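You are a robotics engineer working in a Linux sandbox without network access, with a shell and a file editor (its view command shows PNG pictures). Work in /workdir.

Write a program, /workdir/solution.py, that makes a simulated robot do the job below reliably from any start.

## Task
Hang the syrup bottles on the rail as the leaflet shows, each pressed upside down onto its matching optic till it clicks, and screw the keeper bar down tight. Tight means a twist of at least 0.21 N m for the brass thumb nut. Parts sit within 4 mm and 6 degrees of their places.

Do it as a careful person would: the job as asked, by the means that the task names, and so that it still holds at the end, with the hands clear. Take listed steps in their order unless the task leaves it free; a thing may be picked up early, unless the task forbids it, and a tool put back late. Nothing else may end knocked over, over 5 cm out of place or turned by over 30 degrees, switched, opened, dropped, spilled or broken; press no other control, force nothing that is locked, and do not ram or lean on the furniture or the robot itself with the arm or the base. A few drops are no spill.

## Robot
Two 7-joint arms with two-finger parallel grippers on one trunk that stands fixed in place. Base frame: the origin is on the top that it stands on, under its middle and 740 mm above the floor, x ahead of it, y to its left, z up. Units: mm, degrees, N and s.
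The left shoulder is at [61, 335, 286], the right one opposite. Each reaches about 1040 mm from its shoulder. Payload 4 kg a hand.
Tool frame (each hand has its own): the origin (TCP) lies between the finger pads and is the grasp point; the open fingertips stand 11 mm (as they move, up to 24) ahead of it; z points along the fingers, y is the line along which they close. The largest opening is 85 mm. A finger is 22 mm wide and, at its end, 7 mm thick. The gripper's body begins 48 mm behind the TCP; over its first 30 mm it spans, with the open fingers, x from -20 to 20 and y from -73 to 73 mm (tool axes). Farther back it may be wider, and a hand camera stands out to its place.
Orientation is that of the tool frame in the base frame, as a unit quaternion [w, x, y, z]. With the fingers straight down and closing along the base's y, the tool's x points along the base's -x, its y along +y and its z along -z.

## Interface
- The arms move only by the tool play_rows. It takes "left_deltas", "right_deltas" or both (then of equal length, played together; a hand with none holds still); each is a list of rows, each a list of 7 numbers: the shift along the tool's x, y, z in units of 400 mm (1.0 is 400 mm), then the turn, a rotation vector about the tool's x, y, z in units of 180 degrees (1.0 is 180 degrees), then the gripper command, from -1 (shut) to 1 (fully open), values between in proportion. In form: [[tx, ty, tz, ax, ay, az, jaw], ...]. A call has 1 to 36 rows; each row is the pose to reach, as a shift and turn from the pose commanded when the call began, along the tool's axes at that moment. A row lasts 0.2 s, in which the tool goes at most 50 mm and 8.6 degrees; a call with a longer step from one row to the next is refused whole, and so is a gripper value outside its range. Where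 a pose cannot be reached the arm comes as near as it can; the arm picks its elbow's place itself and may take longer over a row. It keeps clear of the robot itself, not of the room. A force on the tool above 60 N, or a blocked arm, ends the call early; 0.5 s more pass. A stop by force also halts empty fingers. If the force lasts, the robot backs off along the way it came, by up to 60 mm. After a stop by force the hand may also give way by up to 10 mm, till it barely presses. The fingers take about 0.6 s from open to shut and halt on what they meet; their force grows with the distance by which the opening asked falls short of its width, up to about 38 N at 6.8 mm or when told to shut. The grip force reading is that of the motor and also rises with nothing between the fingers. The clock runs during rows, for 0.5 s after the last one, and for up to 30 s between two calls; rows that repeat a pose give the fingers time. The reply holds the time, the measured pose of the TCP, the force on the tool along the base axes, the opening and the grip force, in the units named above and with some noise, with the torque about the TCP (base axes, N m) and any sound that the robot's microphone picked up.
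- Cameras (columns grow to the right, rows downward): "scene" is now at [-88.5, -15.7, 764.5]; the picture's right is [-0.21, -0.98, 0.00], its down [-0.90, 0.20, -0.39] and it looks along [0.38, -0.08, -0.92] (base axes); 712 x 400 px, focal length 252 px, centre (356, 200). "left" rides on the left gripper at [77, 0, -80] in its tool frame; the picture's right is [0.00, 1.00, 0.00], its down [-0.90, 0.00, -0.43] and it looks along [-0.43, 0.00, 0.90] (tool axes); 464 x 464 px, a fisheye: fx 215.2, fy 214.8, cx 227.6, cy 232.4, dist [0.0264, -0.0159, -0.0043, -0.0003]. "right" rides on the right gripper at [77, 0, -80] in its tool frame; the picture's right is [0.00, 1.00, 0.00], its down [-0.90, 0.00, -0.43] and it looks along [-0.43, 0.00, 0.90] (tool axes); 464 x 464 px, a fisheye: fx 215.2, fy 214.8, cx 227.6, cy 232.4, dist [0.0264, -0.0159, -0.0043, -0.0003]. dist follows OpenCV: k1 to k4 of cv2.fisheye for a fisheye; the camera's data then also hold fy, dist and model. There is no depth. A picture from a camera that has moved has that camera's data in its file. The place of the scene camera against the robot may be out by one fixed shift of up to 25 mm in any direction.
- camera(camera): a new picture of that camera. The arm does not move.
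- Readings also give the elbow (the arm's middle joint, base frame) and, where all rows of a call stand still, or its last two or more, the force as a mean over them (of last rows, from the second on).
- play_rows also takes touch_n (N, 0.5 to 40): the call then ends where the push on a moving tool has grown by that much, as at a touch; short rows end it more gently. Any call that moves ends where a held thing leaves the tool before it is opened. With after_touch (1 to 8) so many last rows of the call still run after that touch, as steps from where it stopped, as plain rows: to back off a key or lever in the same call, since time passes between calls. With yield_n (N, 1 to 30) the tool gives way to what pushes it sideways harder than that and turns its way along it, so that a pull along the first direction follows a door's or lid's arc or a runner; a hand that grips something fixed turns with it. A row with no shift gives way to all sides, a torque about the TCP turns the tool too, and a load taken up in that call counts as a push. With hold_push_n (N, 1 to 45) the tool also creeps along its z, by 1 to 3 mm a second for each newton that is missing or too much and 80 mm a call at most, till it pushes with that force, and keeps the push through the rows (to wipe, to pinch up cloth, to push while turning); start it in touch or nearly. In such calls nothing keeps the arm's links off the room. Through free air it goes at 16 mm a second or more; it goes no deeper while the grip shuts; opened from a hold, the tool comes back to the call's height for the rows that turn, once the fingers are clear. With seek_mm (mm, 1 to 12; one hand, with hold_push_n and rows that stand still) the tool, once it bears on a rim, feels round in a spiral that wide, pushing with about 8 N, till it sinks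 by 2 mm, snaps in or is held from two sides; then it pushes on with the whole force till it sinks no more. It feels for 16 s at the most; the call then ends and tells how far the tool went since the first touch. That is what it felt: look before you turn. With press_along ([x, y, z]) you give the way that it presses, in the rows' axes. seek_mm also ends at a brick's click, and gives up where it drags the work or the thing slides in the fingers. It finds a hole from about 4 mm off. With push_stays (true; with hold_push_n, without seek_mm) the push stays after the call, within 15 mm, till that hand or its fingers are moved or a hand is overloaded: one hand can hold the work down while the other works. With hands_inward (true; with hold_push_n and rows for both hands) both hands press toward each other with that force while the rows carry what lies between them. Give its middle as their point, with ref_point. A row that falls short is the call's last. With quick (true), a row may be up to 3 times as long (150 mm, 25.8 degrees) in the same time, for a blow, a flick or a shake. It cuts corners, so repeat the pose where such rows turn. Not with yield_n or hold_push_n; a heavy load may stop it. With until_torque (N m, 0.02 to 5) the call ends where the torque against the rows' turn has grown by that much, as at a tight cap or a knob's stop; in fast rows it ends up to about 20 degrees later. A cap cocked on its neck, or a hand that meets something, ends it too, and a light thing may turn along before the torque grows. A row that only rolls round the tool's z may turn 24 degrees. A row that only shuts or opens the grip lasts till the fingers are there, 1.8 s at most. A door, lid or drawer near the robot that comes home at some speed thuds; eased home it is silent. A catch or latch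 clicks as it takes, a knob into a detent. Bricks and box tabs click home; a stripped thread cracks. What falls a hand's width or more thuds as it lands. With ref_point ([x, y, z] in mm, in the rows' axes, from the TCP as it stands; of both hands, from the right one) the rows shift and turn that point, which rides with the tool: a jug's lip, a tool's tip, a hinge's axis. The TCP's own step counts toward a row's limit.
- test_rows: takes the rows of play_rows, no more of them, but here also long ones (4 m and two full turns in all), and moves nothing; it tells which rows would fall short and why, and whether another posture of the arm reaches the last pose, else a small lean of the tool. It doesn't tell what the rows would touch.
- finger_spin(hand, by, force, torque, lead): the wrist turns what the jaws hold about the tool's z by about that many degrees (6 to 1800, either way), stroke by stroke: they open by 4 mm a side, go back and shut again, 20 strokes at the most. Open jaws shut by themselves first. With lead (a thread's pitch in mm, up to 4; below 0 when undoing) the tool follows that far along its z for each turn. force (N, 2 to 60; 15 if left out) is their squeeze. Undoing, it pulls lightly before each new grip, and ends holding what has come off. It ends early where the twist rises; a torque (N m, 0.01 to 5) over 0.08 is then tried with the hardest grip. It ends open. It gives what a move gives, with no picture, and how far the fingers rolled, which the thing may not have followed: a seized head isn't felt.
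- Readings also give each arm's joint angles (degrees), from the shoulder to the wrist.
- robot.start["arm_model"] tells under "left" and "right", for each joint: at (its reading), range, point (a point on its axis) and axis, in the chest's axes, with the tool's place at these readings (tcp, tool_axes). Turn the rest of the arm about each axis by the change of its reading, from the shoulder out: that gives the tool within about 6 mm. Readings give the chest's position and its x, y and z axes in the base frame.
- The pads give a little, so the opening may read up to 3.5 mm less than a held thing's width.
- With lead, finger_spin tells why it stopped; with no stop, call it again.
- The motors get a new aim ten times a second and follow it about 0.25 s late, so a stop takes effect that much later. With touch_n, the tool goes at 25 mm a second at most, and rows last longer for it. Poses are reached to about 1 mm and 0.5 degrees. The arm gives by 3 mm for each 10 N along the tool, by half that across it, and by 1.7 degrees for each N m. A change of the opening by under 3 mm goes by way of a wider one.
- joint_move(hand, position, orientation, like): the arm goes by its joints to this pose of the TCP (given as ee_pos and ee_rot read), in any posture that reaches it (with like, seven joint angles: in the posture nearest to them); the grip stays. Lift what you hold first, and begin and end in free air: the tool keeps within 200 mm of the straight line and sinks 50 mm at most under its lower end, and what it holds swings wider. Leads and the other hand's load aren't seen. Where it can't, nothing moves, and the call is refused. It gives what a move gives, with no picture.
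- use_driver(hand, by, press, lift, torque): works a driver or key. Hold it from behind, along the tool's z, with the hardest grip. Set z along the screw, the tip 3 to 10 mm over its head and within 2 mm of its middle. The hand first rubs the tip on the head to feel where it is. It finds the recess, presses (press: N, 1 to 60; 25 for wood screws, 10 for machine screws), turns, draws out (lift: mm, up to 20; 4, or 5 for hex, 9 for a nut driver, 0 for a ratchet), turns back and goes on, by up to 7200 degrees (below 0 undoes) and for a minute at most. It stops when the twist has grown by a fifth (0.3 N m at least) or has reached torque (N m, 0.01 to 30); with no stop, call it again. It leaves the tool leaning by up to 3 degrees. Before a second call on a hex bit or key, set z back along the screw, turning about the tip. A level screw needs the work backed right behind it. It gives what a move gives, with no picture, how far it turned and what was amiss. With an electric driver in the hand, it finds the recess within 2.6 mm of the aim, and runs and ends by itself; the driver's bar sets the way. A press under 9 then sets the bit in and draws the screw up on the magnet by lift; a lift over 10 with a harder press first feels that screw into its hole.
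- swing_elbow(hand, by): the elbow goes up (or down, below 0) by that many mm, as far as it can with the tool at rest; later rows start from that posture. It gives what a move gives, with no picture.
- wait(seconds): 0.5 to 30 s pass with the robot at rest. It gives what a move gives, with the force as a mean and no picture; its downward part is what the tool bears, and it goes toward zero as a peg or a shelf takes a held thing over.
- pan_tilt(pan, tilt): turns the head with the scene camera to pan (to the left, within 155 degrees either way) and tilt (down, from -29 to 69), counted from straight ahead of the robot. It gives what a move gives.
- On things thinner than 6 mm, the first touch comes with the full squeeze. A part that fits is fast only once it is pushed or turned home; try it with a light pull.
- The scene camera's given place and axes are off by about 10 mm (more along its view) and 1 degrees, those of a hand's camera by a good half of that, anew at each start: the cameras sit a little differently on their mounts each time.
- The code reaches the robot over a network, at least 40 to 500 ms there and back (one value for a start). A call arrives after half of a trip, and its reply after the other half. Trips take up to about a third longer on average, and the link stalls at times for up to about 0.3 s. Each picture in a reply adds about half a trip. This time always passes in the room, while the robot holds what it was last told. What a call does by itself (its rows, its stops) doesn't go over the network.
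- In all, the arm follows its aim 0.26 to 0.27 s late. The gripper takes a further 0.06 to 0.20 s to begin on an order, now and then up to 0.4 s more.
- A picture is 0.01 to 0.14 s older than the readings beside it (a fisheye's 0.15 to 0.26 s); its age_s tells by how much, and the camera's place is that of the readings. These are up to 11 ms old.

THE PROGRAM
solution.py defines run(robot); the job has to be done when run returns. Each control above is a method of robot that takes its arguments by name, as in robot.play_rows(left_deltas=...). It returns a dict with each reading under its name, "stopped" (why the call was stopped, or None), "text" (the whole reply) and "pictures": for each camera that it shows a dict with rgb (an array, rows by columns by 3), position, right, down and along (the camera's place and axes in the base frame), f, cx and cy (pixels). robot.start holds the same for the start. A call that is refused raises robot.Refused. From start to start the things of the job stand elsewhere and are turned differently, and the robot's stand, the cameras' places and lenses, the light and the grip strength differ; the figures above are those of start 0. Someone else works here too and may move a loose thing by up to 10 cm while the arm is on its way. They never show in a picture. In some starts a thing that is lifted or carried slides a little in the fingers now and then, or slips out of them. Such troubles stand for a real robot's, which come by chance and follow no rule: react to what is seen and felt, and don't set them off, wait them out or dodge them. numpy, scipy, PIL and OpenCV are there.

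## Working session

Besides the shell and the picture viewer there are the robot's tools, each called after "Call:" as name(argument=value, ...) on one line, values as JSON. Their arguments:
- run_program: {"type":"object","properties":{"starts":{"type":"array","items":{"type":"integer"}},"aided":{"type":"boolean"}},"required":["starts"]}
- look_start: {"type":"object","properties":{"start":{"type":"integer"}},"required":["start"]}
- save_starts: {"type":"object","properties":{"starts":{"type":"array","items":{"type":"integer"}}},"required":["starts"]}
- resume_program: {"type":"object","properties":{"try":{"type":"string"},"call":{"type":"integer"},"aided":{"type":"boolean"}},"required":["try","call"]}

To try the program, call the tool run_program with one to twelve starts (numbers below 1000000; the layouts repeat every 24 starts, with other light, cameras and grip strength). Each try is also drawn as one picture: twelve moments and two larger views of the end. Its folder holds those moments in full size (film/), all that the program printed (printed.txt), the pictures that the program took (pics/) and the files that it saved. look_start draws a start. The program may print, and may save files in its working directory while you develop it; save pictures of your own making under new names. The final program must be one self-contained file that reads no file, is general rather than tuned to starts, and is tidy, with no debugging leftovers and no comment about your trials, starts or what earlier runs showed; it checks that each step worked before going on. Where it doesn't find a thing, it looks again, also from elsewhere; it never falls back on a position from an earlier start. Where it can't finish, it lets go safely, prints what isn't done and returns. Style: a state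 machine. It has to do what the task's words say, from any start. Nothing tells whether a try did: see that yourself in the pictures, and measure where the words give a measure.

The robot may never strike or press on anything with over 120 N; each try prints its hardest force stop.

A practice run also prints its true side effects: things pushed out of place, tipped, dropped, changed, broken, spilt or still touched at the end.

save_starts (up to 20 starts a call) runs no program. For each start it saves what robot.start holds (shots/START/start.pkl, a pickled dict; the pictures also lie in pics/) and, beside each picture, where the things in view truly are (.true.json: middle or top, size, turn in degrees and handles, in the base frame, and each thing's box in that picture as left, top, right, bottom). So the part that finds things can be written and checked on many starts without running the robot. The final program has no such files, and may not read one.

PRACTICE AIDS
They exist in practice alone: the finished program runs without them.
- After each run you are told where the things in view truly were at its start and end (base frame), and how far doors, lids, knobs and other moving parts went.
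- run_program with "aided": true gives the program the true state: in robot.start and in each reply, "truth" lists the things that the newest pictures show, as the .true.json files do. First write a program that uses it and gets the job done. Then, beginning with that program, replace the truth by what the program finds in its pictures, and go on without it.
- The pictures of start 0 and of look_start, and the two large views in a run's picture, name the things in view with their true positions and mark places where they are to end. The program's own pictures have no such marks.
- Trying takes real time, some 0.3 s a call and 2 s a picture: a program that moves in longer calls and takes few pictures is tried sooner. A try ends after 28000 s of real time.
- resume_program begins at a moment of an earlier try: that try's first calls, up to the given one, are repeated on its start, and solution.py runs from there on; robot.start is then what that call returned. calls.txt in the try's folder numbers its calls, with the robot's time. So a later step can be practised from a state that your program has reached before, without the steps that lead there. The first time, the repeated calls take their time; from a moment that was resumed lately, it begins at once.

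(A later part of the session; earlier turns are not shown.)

Call:
run_program(starts=[78,79,80,82,83,84,85,86])

```text
start 78: the program ran to its end; ended at 1630 s after 649 calls; force stops 0; side effects: none; picture: runs/024_start78/film.png
truly, at the start (base frame, mm): rail bracket middle [292.0, -302.0, 21.0], turned 173.0 degrees; red optic middle [229.0, -672.0, 52.0], turned 178.0 degrees; rail bracket middle [379.0, -472.0, 21.0], turned -52.0 degrees; yellow optic middle [253.0, -580.0, 52.0], turned -94.0 degrees; rail bracket middle [233.0, 46.0, 21.0], turned 151.0 degrees; green optic middle [300.0, -455.0, 52.0], turned 34.0 degrees; spacer sleeve middle [259.0, -134.0, 23.0], turned -39.0 degrees; spacer sleeve middle [330.0, -380.0, 23.0], turned -95.0 degrees; keeper bar middle [417.0, -247.0, 16.0], turned 88.0 degrees; red syrup bottle middle [321.0, 130.0, 75.0], turned -74.0 degrees; yellow syrup bottle middle [382.0, -16.0, 75.0], turned -68.0 degrees; green syrup bottle middle [165.0, 43.0, 75.0], turned -86.0 degrees; brass thumb nut middle [248.0, 125.0, 9.0], turned 74.0 degrees; brass thumb nut middle [313.0, -184.0, 9.0], turned 113.0 degrees
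truly, at the end (base frame, mm): rail bracket middle [157.0, -329.0, 67.0], turned 90.0 degrees; red optic middle [193.0, -329.0, 72.0], turned 90.0 degrees; rail bracket middle [157.0, -153.0, 67.0], turned 90.0 degrees; yellow optic middle [193.0, -240.0, 72.0], turned 90.0 degrees; rail bracket middle [157.0, -240.0, 67.0], turned 90.0 degrees; green optic middle [193.0, -153.0, 72.0], turned 90.0 degrees; spacer sleeve middle [200.0, -84.0, 231.0], turned -40.0 degrees; spacer sleeve middle [200.0, -395.0, 231.0], turned -125.0 degrees; keeper bar middle [201.0, -240.0, 258.0], turned 90.0 degrees; red syrup bottle middle [207.0, -329.0, 175.0], turned 90.0 degrees; yellow syrup bottle middle [207.0, -240.0, 175.0], turned 90.0 degrees; green syrup bottle middle [207.0, -153.0, 175.0], turned 91.0 degrees; brass thumb nut middle [200.0, -395.0, 271.0], turned 71.0 degrees; brass thumb nut middle [200.0, -85.0, 271.0], turned 22.0 degrees; leaflet middle [46.0, -636.0, 133.0], turned 78.0 degrees
Done: the bottles hang, and both nuts are tight.

start 79: the program ran to its end; ended at 1674 s after 677 calls; force stops 0; side effects: none; picture: runs/024_start79/film.png
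truly, at the start (base frame, mm): rail bracket middle [414.0, -603.0, 21.0], turned 176.0 degrees; red optic middle [129.0, -635.0, 52.0], turned -134.0 degrees; rail bracket middle [324.0, -534.0, 21.0], turned -156.0 degrees; yellow optic middle [173.0, -543.0, 52.0], turned -153.0 degrees; rail bracket middle [324.0, -271.0, 21.0], turned -3.0 degrees; green optic middle [263.0, -417.0, 52.0], turned -106.0 degrees; spacer sleeve middle [346.0, -406.0, 23.0], turned -104.0 degrees; spacer sleeve middle [324.0, -350.0, 23.0], turned 149.0 degrees; keeper bar middle [400.0, -240.0, 16.0], turned 90.0 degrees; red syrup bottle middle [284.0, 183.0, 75.0], turned -95.0 degrees; yellow syrup bottle middle [302.0, -104.0, 75.0], turned -128.0 degrees; green syrup bottle middle [145.0, -10.0, 75.0], turned -90.0 degrees; brass thumb nut middle [358.0, -2.0, 9.0], turned -77.0 degrees; brass thumb nut middle [396.0, 125.0, 9.0], turned 172.0 degrees
truly, at the end (base frame, mm): rail bracket middle [157.0, -328.0, 67.0], turned 90.0 degrees; red optic middle [193.0, -329.0, 72.0], turned 90.0 degrees; rail bracket middle [157.0, -152.0, 67.0], turned 90.0 degrees; yellow optic middle [193.0, -241.0, 72.0], turned 90.0 degrees; rail bracket middle [157.0, -241.0, 67.0], turned 90.0 degrees; green optic middle [193.0, -152.0, 72.0], turned 90.0 degrees; spacer sleeve middle [201.0, -395.0, 231.0], turned -74.0 degrees; spacer sleeve middle [201.0, -85.0, 231.0], turned 89.0 degrees; keeper bar middle [200.0, -241.0, 258.0], turned 90.0 degrees; red syrup bottle middle [207.0, -329.0, 175.0], turned 92.0 degrees; yellow syrup bottle middle [207.0, -241.0, 175.0], turned 90.0 degrees; green syrup bottle middle [207.0, -153.0, 175.0], turned 89.0 degrees; brass thumb nut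 middle [200.0, -395.0, 271.0], turned 177.0 degrees; brass thumb nut middle [200.0, -85.0, 271.0], turned 110.0 degrees; leaflet middle [-66.0, -646.0, 133.0], turned 95.0 degrees
Done: the bottles hang, and both nuts are tight.

start 80: the program ran to its end; ended at 2061 s after 759 calls; force stops 0; side effects: none; picture: runs/024_start80/film.png
truly, at the start (base frame, mm): rail bracket middle [348.0, -641.0, 21.0], turned 30.0 degrees; red optic middle [413.0, -474.0, 52.0], turned 89.0 degrees; rail bracket middle [280.0, -315.0, 21.0], turned -160.0 degrees; yellow optic middle [213.0, -571.0, 52.0], turned -169.0 degrees; rail bracket middle [307.0, -217.0, 21.0], turned 100.0 degrees; green optic middle [324.0, -483.0, 52.0], turned 55.0 degrees; spacer sleeve middle [284.0, 77.0, 23.0], turned -171.0 degrees; spacer sleeve middle [324.0, -388.0, 23.0], turned 37.0 degrees; keeper bar middle [424.0, -239.0, 16.0], turned 92.0 degrees; red syrup bottle middle [262.0, 180.0, 75.0], turned -57.0 degrees; yellow syrup bottle middle [414.0, -1.0, 75.0], turned -90.0 degrees; green syrup bottle middle [156.0, 5.0, 75.0], turned -113.0 degrees; brass thumb nut middle [323.0, -66.0, 9.0], turned 39.0 degrees; brass thumb nut middle [307.0, -130.0, 9.0], turned -90.0 degrees
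truly, at the end (base frame, mm): rail bracket middle [157.0, -153.0, 67.0], turned 90.0 degrees; red optic middle [193.0, -329.0, 72.0], turned 90.0 degrees; rail bracket middle [157.0, -240.0, 67.0], turned 90.0 degrees; yellow optic middle [193.0, -240.0, 72.0], turned 90.0 degrees; rail bracket middle [157.0, -329.0, 67.0], turned 90.0 degrees; green optic middle [193.0, -153.0, 72.0], turned 90.0 degrees; spacer sleeve middle [201.0, -395.0, 231.0], turned 99.0 degrees; spacer sleeve middle [200.0, -85.0, 231.0], turned 90.0 degrees; keeper bar middle [200.0, -239.0, 258.0], turned 90.0 degrees; red syrup bottle middle [207.0, -329.0, 175.0], turned 95.0 degrees; yellow syrup bottle middle [207.0, -240.0, 175.0], turned 90.0 degrees; green syrup bottle middle [207.0, -153.0, 175.0], turned 89.0 degrees; brass thumb nut middle [200.0, -395.0, 271.0], turned -10.0 degrees; brass thumb nut middle [200.0, -85.0, 271.0], turned -128.0 degrees; leaflet middle [-7.0, -632.0, 133.0], turned 108.0 degrees
The bracket is not where it was.
Trouble: the right hand's load has shifted.
Trouble: the green optic has slid in the fingers.
Trouble: the green optic did not come to stand on the table.
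Trouble: the green optic did not come to stand on the table.
Trouble: the right arm was stopped: stopped (right hand): the held thing left the tool; the commanded pose is now the measured one.
Trouble: the green optic has slid in the fingers.
Trouble: the right arm was stopped: stopped (right hand): the held thing left the tool; the commanded pose is now the measured one.
The green optic has left the fingers.
Trouble: the right arm was stopped: stopped (right hand): the held thing left the tool; the commanded pose is now the measured one.
The yellow optic has left the fingers.
Done: the bottles hang, and both nuts are tight.

start 82: the program ran to its end; ended at 1726 s after 625 calls; force stops 0; side effects: none; picture: runs/024_start82/film.png
truly, at the start (base frame, mm): rail bracket middle [303.0, -581.0, 21.0], turned -47.0 degrees; red optic middle [108.0, -530.0, 52.0], turned 24.0 degrees; rail bracket middle [334.0, -185.0, 21.0], turned -59.0 degrees; yellow optic middle [334.0, -503.0, 52.0], turned 83.0 degrees; rail bracket middle [420.0, -535.0, 21.0], turned 126.0 degrees; green optic middle [314.0, -278.0, 52.0], turned 72.0 degrees; spacer sleeve middle [292.0, -112.0, 23.0], turned 64.0 degrees; spacer sleeve middle [297.0, 21.0, 23.0], turned 49.0 degrees; keeper bar middle [419.0, -269.0, 16.0], turned 88.0 degrees; red syrup bottle middle [319.0, 152.0, 75.0], turned -107.0 degrees; yellow syrup bottle middle [334.0, -47.0, 75.0], turned -70.0 degrees; green syrup bottle middle [127.0, 13.0, 75.0], turned -76.0 degrees; brass thumb nut middle [104.0, 105.0, 9.0], turned 21.0 degrees; brass thumb nut middle [221.0, 105.0, 9.0], turned 2.0 degrees
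truly, at the end (base frame, mm): rail bracket middle [157.0, -329.0, 67.0], turned 90.0 degrees; red optic middle [193.0, -329.0, 72.0], turned 90.0 degrees; rail bracket middle [157.0, -240.0, 67.0], turned 90.0 degrees; yellow optic middle [193.0, -240.0, 72.0], turned 90.0 degrees; rail bracket middle [157.0, -153.0, 67.0], turned 90.0 degrees; green optic middle [193.0, -153.0, 72.0], turned 90.0 degrees; spacer sleeve middle [200.0, -85.0, 231.0], turned 34.0 degrees; spacer sleeve middle [200.0, -395.0, 231.0], turned -42.0 degrees; keeper bar middle [200.0, -240.0, 258.0], turned 90.0 degrees; red syrup bottle middle [207.0, -329.0, 175.0], turned 90.0 degrees; yellow syrup bottle middle [207.0, -239.0, 175.0], turned 91.0 degrees; green syrup bottle middle [207.0, -152.0, 175.0], turned 91.0 degrees; brass thumb nut middle [200.0, -85.0, 271.0], turned -34.0 degrees; brass thumb nut middle [200.0, -395.0, 271.0], turned -17.0 degrees; leaflet middle [-112.0, -620.0, 133.0], turned 91.0 degrees
Done: the bottles hang, and both nuts are tight.

start 83: the program ran to its end; ended at 1604 s after 619 calls; force stops 0; side effects: none; picture: runs/024_start83/film.png
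truly, at the start (base frame, mm): rail bracket middle [414.0, -573.0, 21.0], turned -145.0 degrees; red optic middle [201.0, -549.0, 52.0], turned 32.0 degrees; rail bracket middle [298.0, -314.0, 21.0], turned -53.0 degrees; yellow optic middle [317.0, -454.0, 52.0], turned 3.0 degrees; rail bracket middle [297.0, -222.0, 21.0], turned 90.0 degrees; green optic middle [287.0, -576.0, 52.0], turned -77.0 degrees; spacer sleeve middle [146.0, 164.0, 23.0], turned -144.0 degrees; spacer sleeve middle [345.0, 5.0, 23.0], turned 21.0 degrees; keeper bar middle [399.0, -271.0, 16.0], turned 90.0 degrees; red syrup bottle middle [380.0, 140.0, 75.0], turned -98.0 degrees; yellow syrup bottle middle [285.0, -2.0, 75.0], turned -88.0 degrees; green syrup bottle middle [100.0, 60.0, 75.0], turned -108.0 degrees; brass thumb nut middle [415.0, -28.0, 9.0], turned 73.0 degrees; brass thumb nut middle [304.0, -141.0, 9.0], turned -115.0 degrees
truly, at the end (base frame, mm): rail bracket middle [157.0, -152.0, 67.0], turned 90.0 degrees; red optic middle [193.0, -329.0, 72.0], turned 90.0 degrees; rail bracket middle [157.0, -240.0, 67.0], turned 90.0 degrees; yellow optic middle [193.0, -241.0, 72.0], turned 90.0 degrees; rail bracket middle [157.0, -329.0, 67.0], turned 90.0 degrees; green optic middle [193.0, -152.0, 72.0], turned 90.0 degrees; spacer sleeve middle [200.0, -84.0, 231.0], turned -145.0 degrees; spacer sleeve middle [201.0, -395.0, 231.0], turned -70.0 degrees; keeper bar middle [201.0, -241.0, 258.0], turned 90.0 degrees; red syrup bottle middle [207.0, -329.0, 175.0], turned 91.0 degrees; yellow syrup bottle middle [207.0, -240.0, 175.0], turned 91.0 degrees; green syrup bottle middle [207.0, -152.0, 175.0], turned 90.0 degrees; brass thumb nut middle [200.0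, -395.0, 271.0], turned -35.0 degrees; brass thumb nut middle [200.0, -85.0, 271.0], turned 178.0 degrees; leaflet middle [-83.0, -617.0, 133.0], turned 94.0 degrees
Done: the bottles hang, and both nuts are tight.

start 84: the program ran to its end; ended at 2110 s after 727 calls; force stops 0; side effects: none; picture: runs/024_start84/film.png
truly, at the start (base frame, mm): rail bracket middle [363.0, -426.0, 21.0], turned -90.0 degrees; red optic middle [354.0, -646.0, 52.0], turned -89.0 degrees; rail bracket middle [335.0, -218.0, 21.0], turned -121.0 degrees; yellow optic middle [161.0, -559.0, 52.0], turned 167.0 degrees; rail bracket middle [290.0, -303.0, 21.0], turned -39.0 degrees; green optic middle [376.0, -536.0, 52.0], turned -136.0 degrees; spacer sleeve middle [350.0, -43.0, 23.0], turned 138.0 degrees; spacer sleeve middle [176.0, 100.0, 23.0], turned 125.0 degrees; keeper bar middle [424.0, -236.0, 16.0], turned 90.0 degrees; red syrup bottle middle [390.0, 118.0, 75.0], turned -90.0 degrees; yellow syrup bottle middle [297.0, 70.0, 75.0], turned -74.0 degrees; green syrup bottle middle [189.0, -6.0, 75.0], turned -96.0 degrees; brass thumb nut middle [323.0, -113.0, 9.0], turned -38.0 degrees; brass thumb nut middle [40.0, 132.0, 9.0], turned 173.0 degrees
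truly, at the end (base frame, mm): rail bracket middle [157.0, -356.0, 75.0], turned 90.0 degrees; red optic middle [193.0, -356.0, 80.0], turned 90.0 degrees; rail bracket middle [157.0, -152.0, 67.0], turned 90.0 degrees; yellow optic middle [193.0, -241.0, 72.0], turned 90.0 degrees; rail bracket middle [157.0, -241.0, 67.0], turned 90.0 degrees; green optic middle [193.0, -152.0, 72.0], turned 90.0 degrees; spacer sleeve middle [350.0, -43.0, 23.0], turned 138.0 degrees; spacer sleeve middle [176.0, 100.0, 23.0], turned 125.0 degrees; keeper bar middle [424.0, -236.0, 16.0], turned 90.0 degrees; red syrup bottle middle [262.0, 199.0, 75.0], turned -54.0 degrees; yellow syrup bottle middle [297.0, 70.0, 75.0], turned -74.0 degrees; green syrup bottle middle [189.0, -6.0, 75.0], turned -96.0 degrees; brass thumb nut middle [323.0, -113.0, 9.0], turned -38.0 degrees; brass thumb nut middle [40.0, 132.0, 9.0], turned 173.0 degrees; leaflet middle [-92.0, -615.0, 133.0], turned 86.0 degrees
Trouble: the right hand's load has shifted.
Trouble: the green optic has slid in the fingers.
Trouble: the right hand's load has shifted.
Trouble: the green optic has slid in the fingers.
Trouble: the green optic did not come to stand on the table.
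Trouble: the green optic did not come to stand on the table.
Trouble: the green optic did not come to stand on the table.
Trouble: the green optic did not come to stand on the table.
Trouble: the green optic has slid in the fingers.
The yellow optic is not where it was.
Trouble: the red bottle did not go home.
Trouble: the red bottle has slid in the fingers.
Trouble: no hand can bring the red optic to its place.
Trouble: the red optic was not found.
Not done: red optic, green bottle, yellow bottle, red bottle, right sleeve, left sleeve, bar, right nut, left nut.

start 85: the program ran to its end; ended at 1821 s after 674 calls; force stops 0; side effects: none; picture: runs/024_start85/film.png
truly, at the start (base frame, mm): rail bracket middle [210.0, -506.0, 21.0], turned 75.0 degrees; red optic middle [183.0, -736.0, 52.0], turned -151.0 degrees; rail bracket middle [291.0, -52.0, 21.0], turned -29.0 degrees; yellow optic middle [308.0, -487.0, 52.0], turned 13.0 degrees; rail bracket middle [303.0, -276.0, 21.0], turned -38.0 degrees; green optic middle [390.0, -563.0, 52.0], turned -133.0 degrees; spacer sleeve middle [279.0, -122.0, 23.0], turned 169.0 degrees; spacer sleeve middle [450.0, -187.0, 23.0], turned 33.0 degrees; keeper bar middle [400.0, -240.0, 16.0], turned 90.0 degrees; red syrup bottle middle [306.0, 131.0, 75.0], turned -115.0 degrees; yellow syrup bottle middle [279.0, 19.0, 75.0], turned -82.0 degrees; green syrup bottle middle [179.0, 30.0, 75.0], turned -94.0 degrees; brass thumb nut middle [348.0, 14.0, 9.0], turned 72.0 degrees; brass thumb nut middle [76.0, -126.0, 9.0], turned 12.0 degrees
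truly, at the end (base frame, mm): rail bracket middle [157.0, -153.0, 67.0], turned 90.0 degrees; red optic middle [193.0, -328.0, 72.0], turned 90.0 degrees; rail bracket middle [157.0, -328.0, 67.0], turned 90.0 degrees; yellow optic middle [193.0, -241.0, 72.0], turned 90.0 degrees; rail bracket middle [157.0, -241.0, 67.0], turned 90.0 degrees; green optic middle [193.0, -153.0, 72.0], turned 90.0 degrees; spacer sleeve middle [201.0, -85.0, 231.0], turned 168.0 degrees; spacer sleeve middle [201.0, -394.0, 231.0], turned 3.0 degrees; keeper bar middle [201.0, -241.0, 258.0], turned 90.0 degrees; red syrup bottle middle [207.0, -328.0, 175.0], turned 91.0 degrees; yellow syrup bottle middle [207.0, -241.0, 175.0], turned 91.0 degrees; green syrup bottle middle [207.0, -153.0, 175.0], turned 90.0 degrees; brass thumb nut middle [200.0, -395.0, 271.0], turned -74.0 degrees; brass thumb nut middle [200.0, -85.0, 271.0], turned -42.0 degrees; leaflet middle [-43.0, -624.0, 133.0], turned 85.0 degrees
The bracket is not where it was.
Done: the bottles hang, and both nuts are tight.

start 86: the program ran to its end; ended at 1669 s after 678 calls; force stops 0; side effects: none; picture: runs/024_start86/film.png
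truly, at the start (base frame, mm): rail bracket middle [222.0, -664.0, 21.0], turned -103.0 degrees; red optic middle [332.0, -636.0, 52.0], turned 129.0 degrees; rail bracket middle [382.0, -533.0, 21.0], turned 139.0 degrees; yellow optic middle [249.0, -509.0, 52.0], turned 173.0 degrees; rail bracket middle [295.0, -159.0, 21.0], turned -167.0 degrees; green optic middle [309.0, -414.0, 52.0], turned -93.0 degrees; spacer sleeve middle [225.0, -39.0, 23.0], turned -66.0 degrees; spacer sleeve middle [168.0, -36.0, 23.0], turned 148.0 degrees; keeper bar middle [426.0, -210.0, 16.0], turned 86.0 degrees; red syrup bottle middle [187.0, 189.0, 75.0], turned -58.0 degrees; yellow syrup bottle middle [344.0, 53.0, 75.0], turned -85.0 degrees; green syrup bottle middle [205.0, 33.0, 75.0], turned -93.0 degrees; brass thumb nut middle [87.0, 56.0, 9.0], turned 25.0 degrees; brass thumb nut middle [430.0, 47.0, 9.0], turned -37.0 degrees
truly, at the end (base frame, mm): rail bracket middle [157.0, -153.0, 67.0], turned 90.0 degrees; red optic middle [193.0, -328.0, 72.0], turned 90.0 degrees; rail bracket middle [157.0, -328.0, 67.0], turned 90.0 degrees; yellow optic middle [193.0, -241.0, 72.0], turned 90.0 degrees; rail bracket middle [157.0, -240.0, 67.0], turned 90.0 degrees; green optic middle [193.0, -153.0, 72.0], turned 90.0 degrees; spacer sleeve middle [201.0, -395.0, 231.0], turned -156.0 degrees; spacer sleeve middle [200.0, -85.0, 231.0], turned 179.0 degrees; keeper bar middle [200.0, -240.0, 258.0], turned 90.0 degrees; red syrup bottle middle [207.0, -328.0, 175.0], turned 91.0 degrees; yellow syrup bottle middle [207.0, -241.0, 175.0], turned 90.0 degrees; green syrup bottle middle [207.0, -153.0, 175.0], turned 90.0 degrees; brass thumb nut middle [200.0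, -85.0, 271.0], turned -44.0 degrees; brass thumb nut middle [200.0, -395.0, 271.0], turned -147.0 degrees; leaflet middle [-34.0, -623.0, 133.0], turned 78.0 degrees
The nut is not where it was.
Done: the bottles hang, and both nuts are tight.
```

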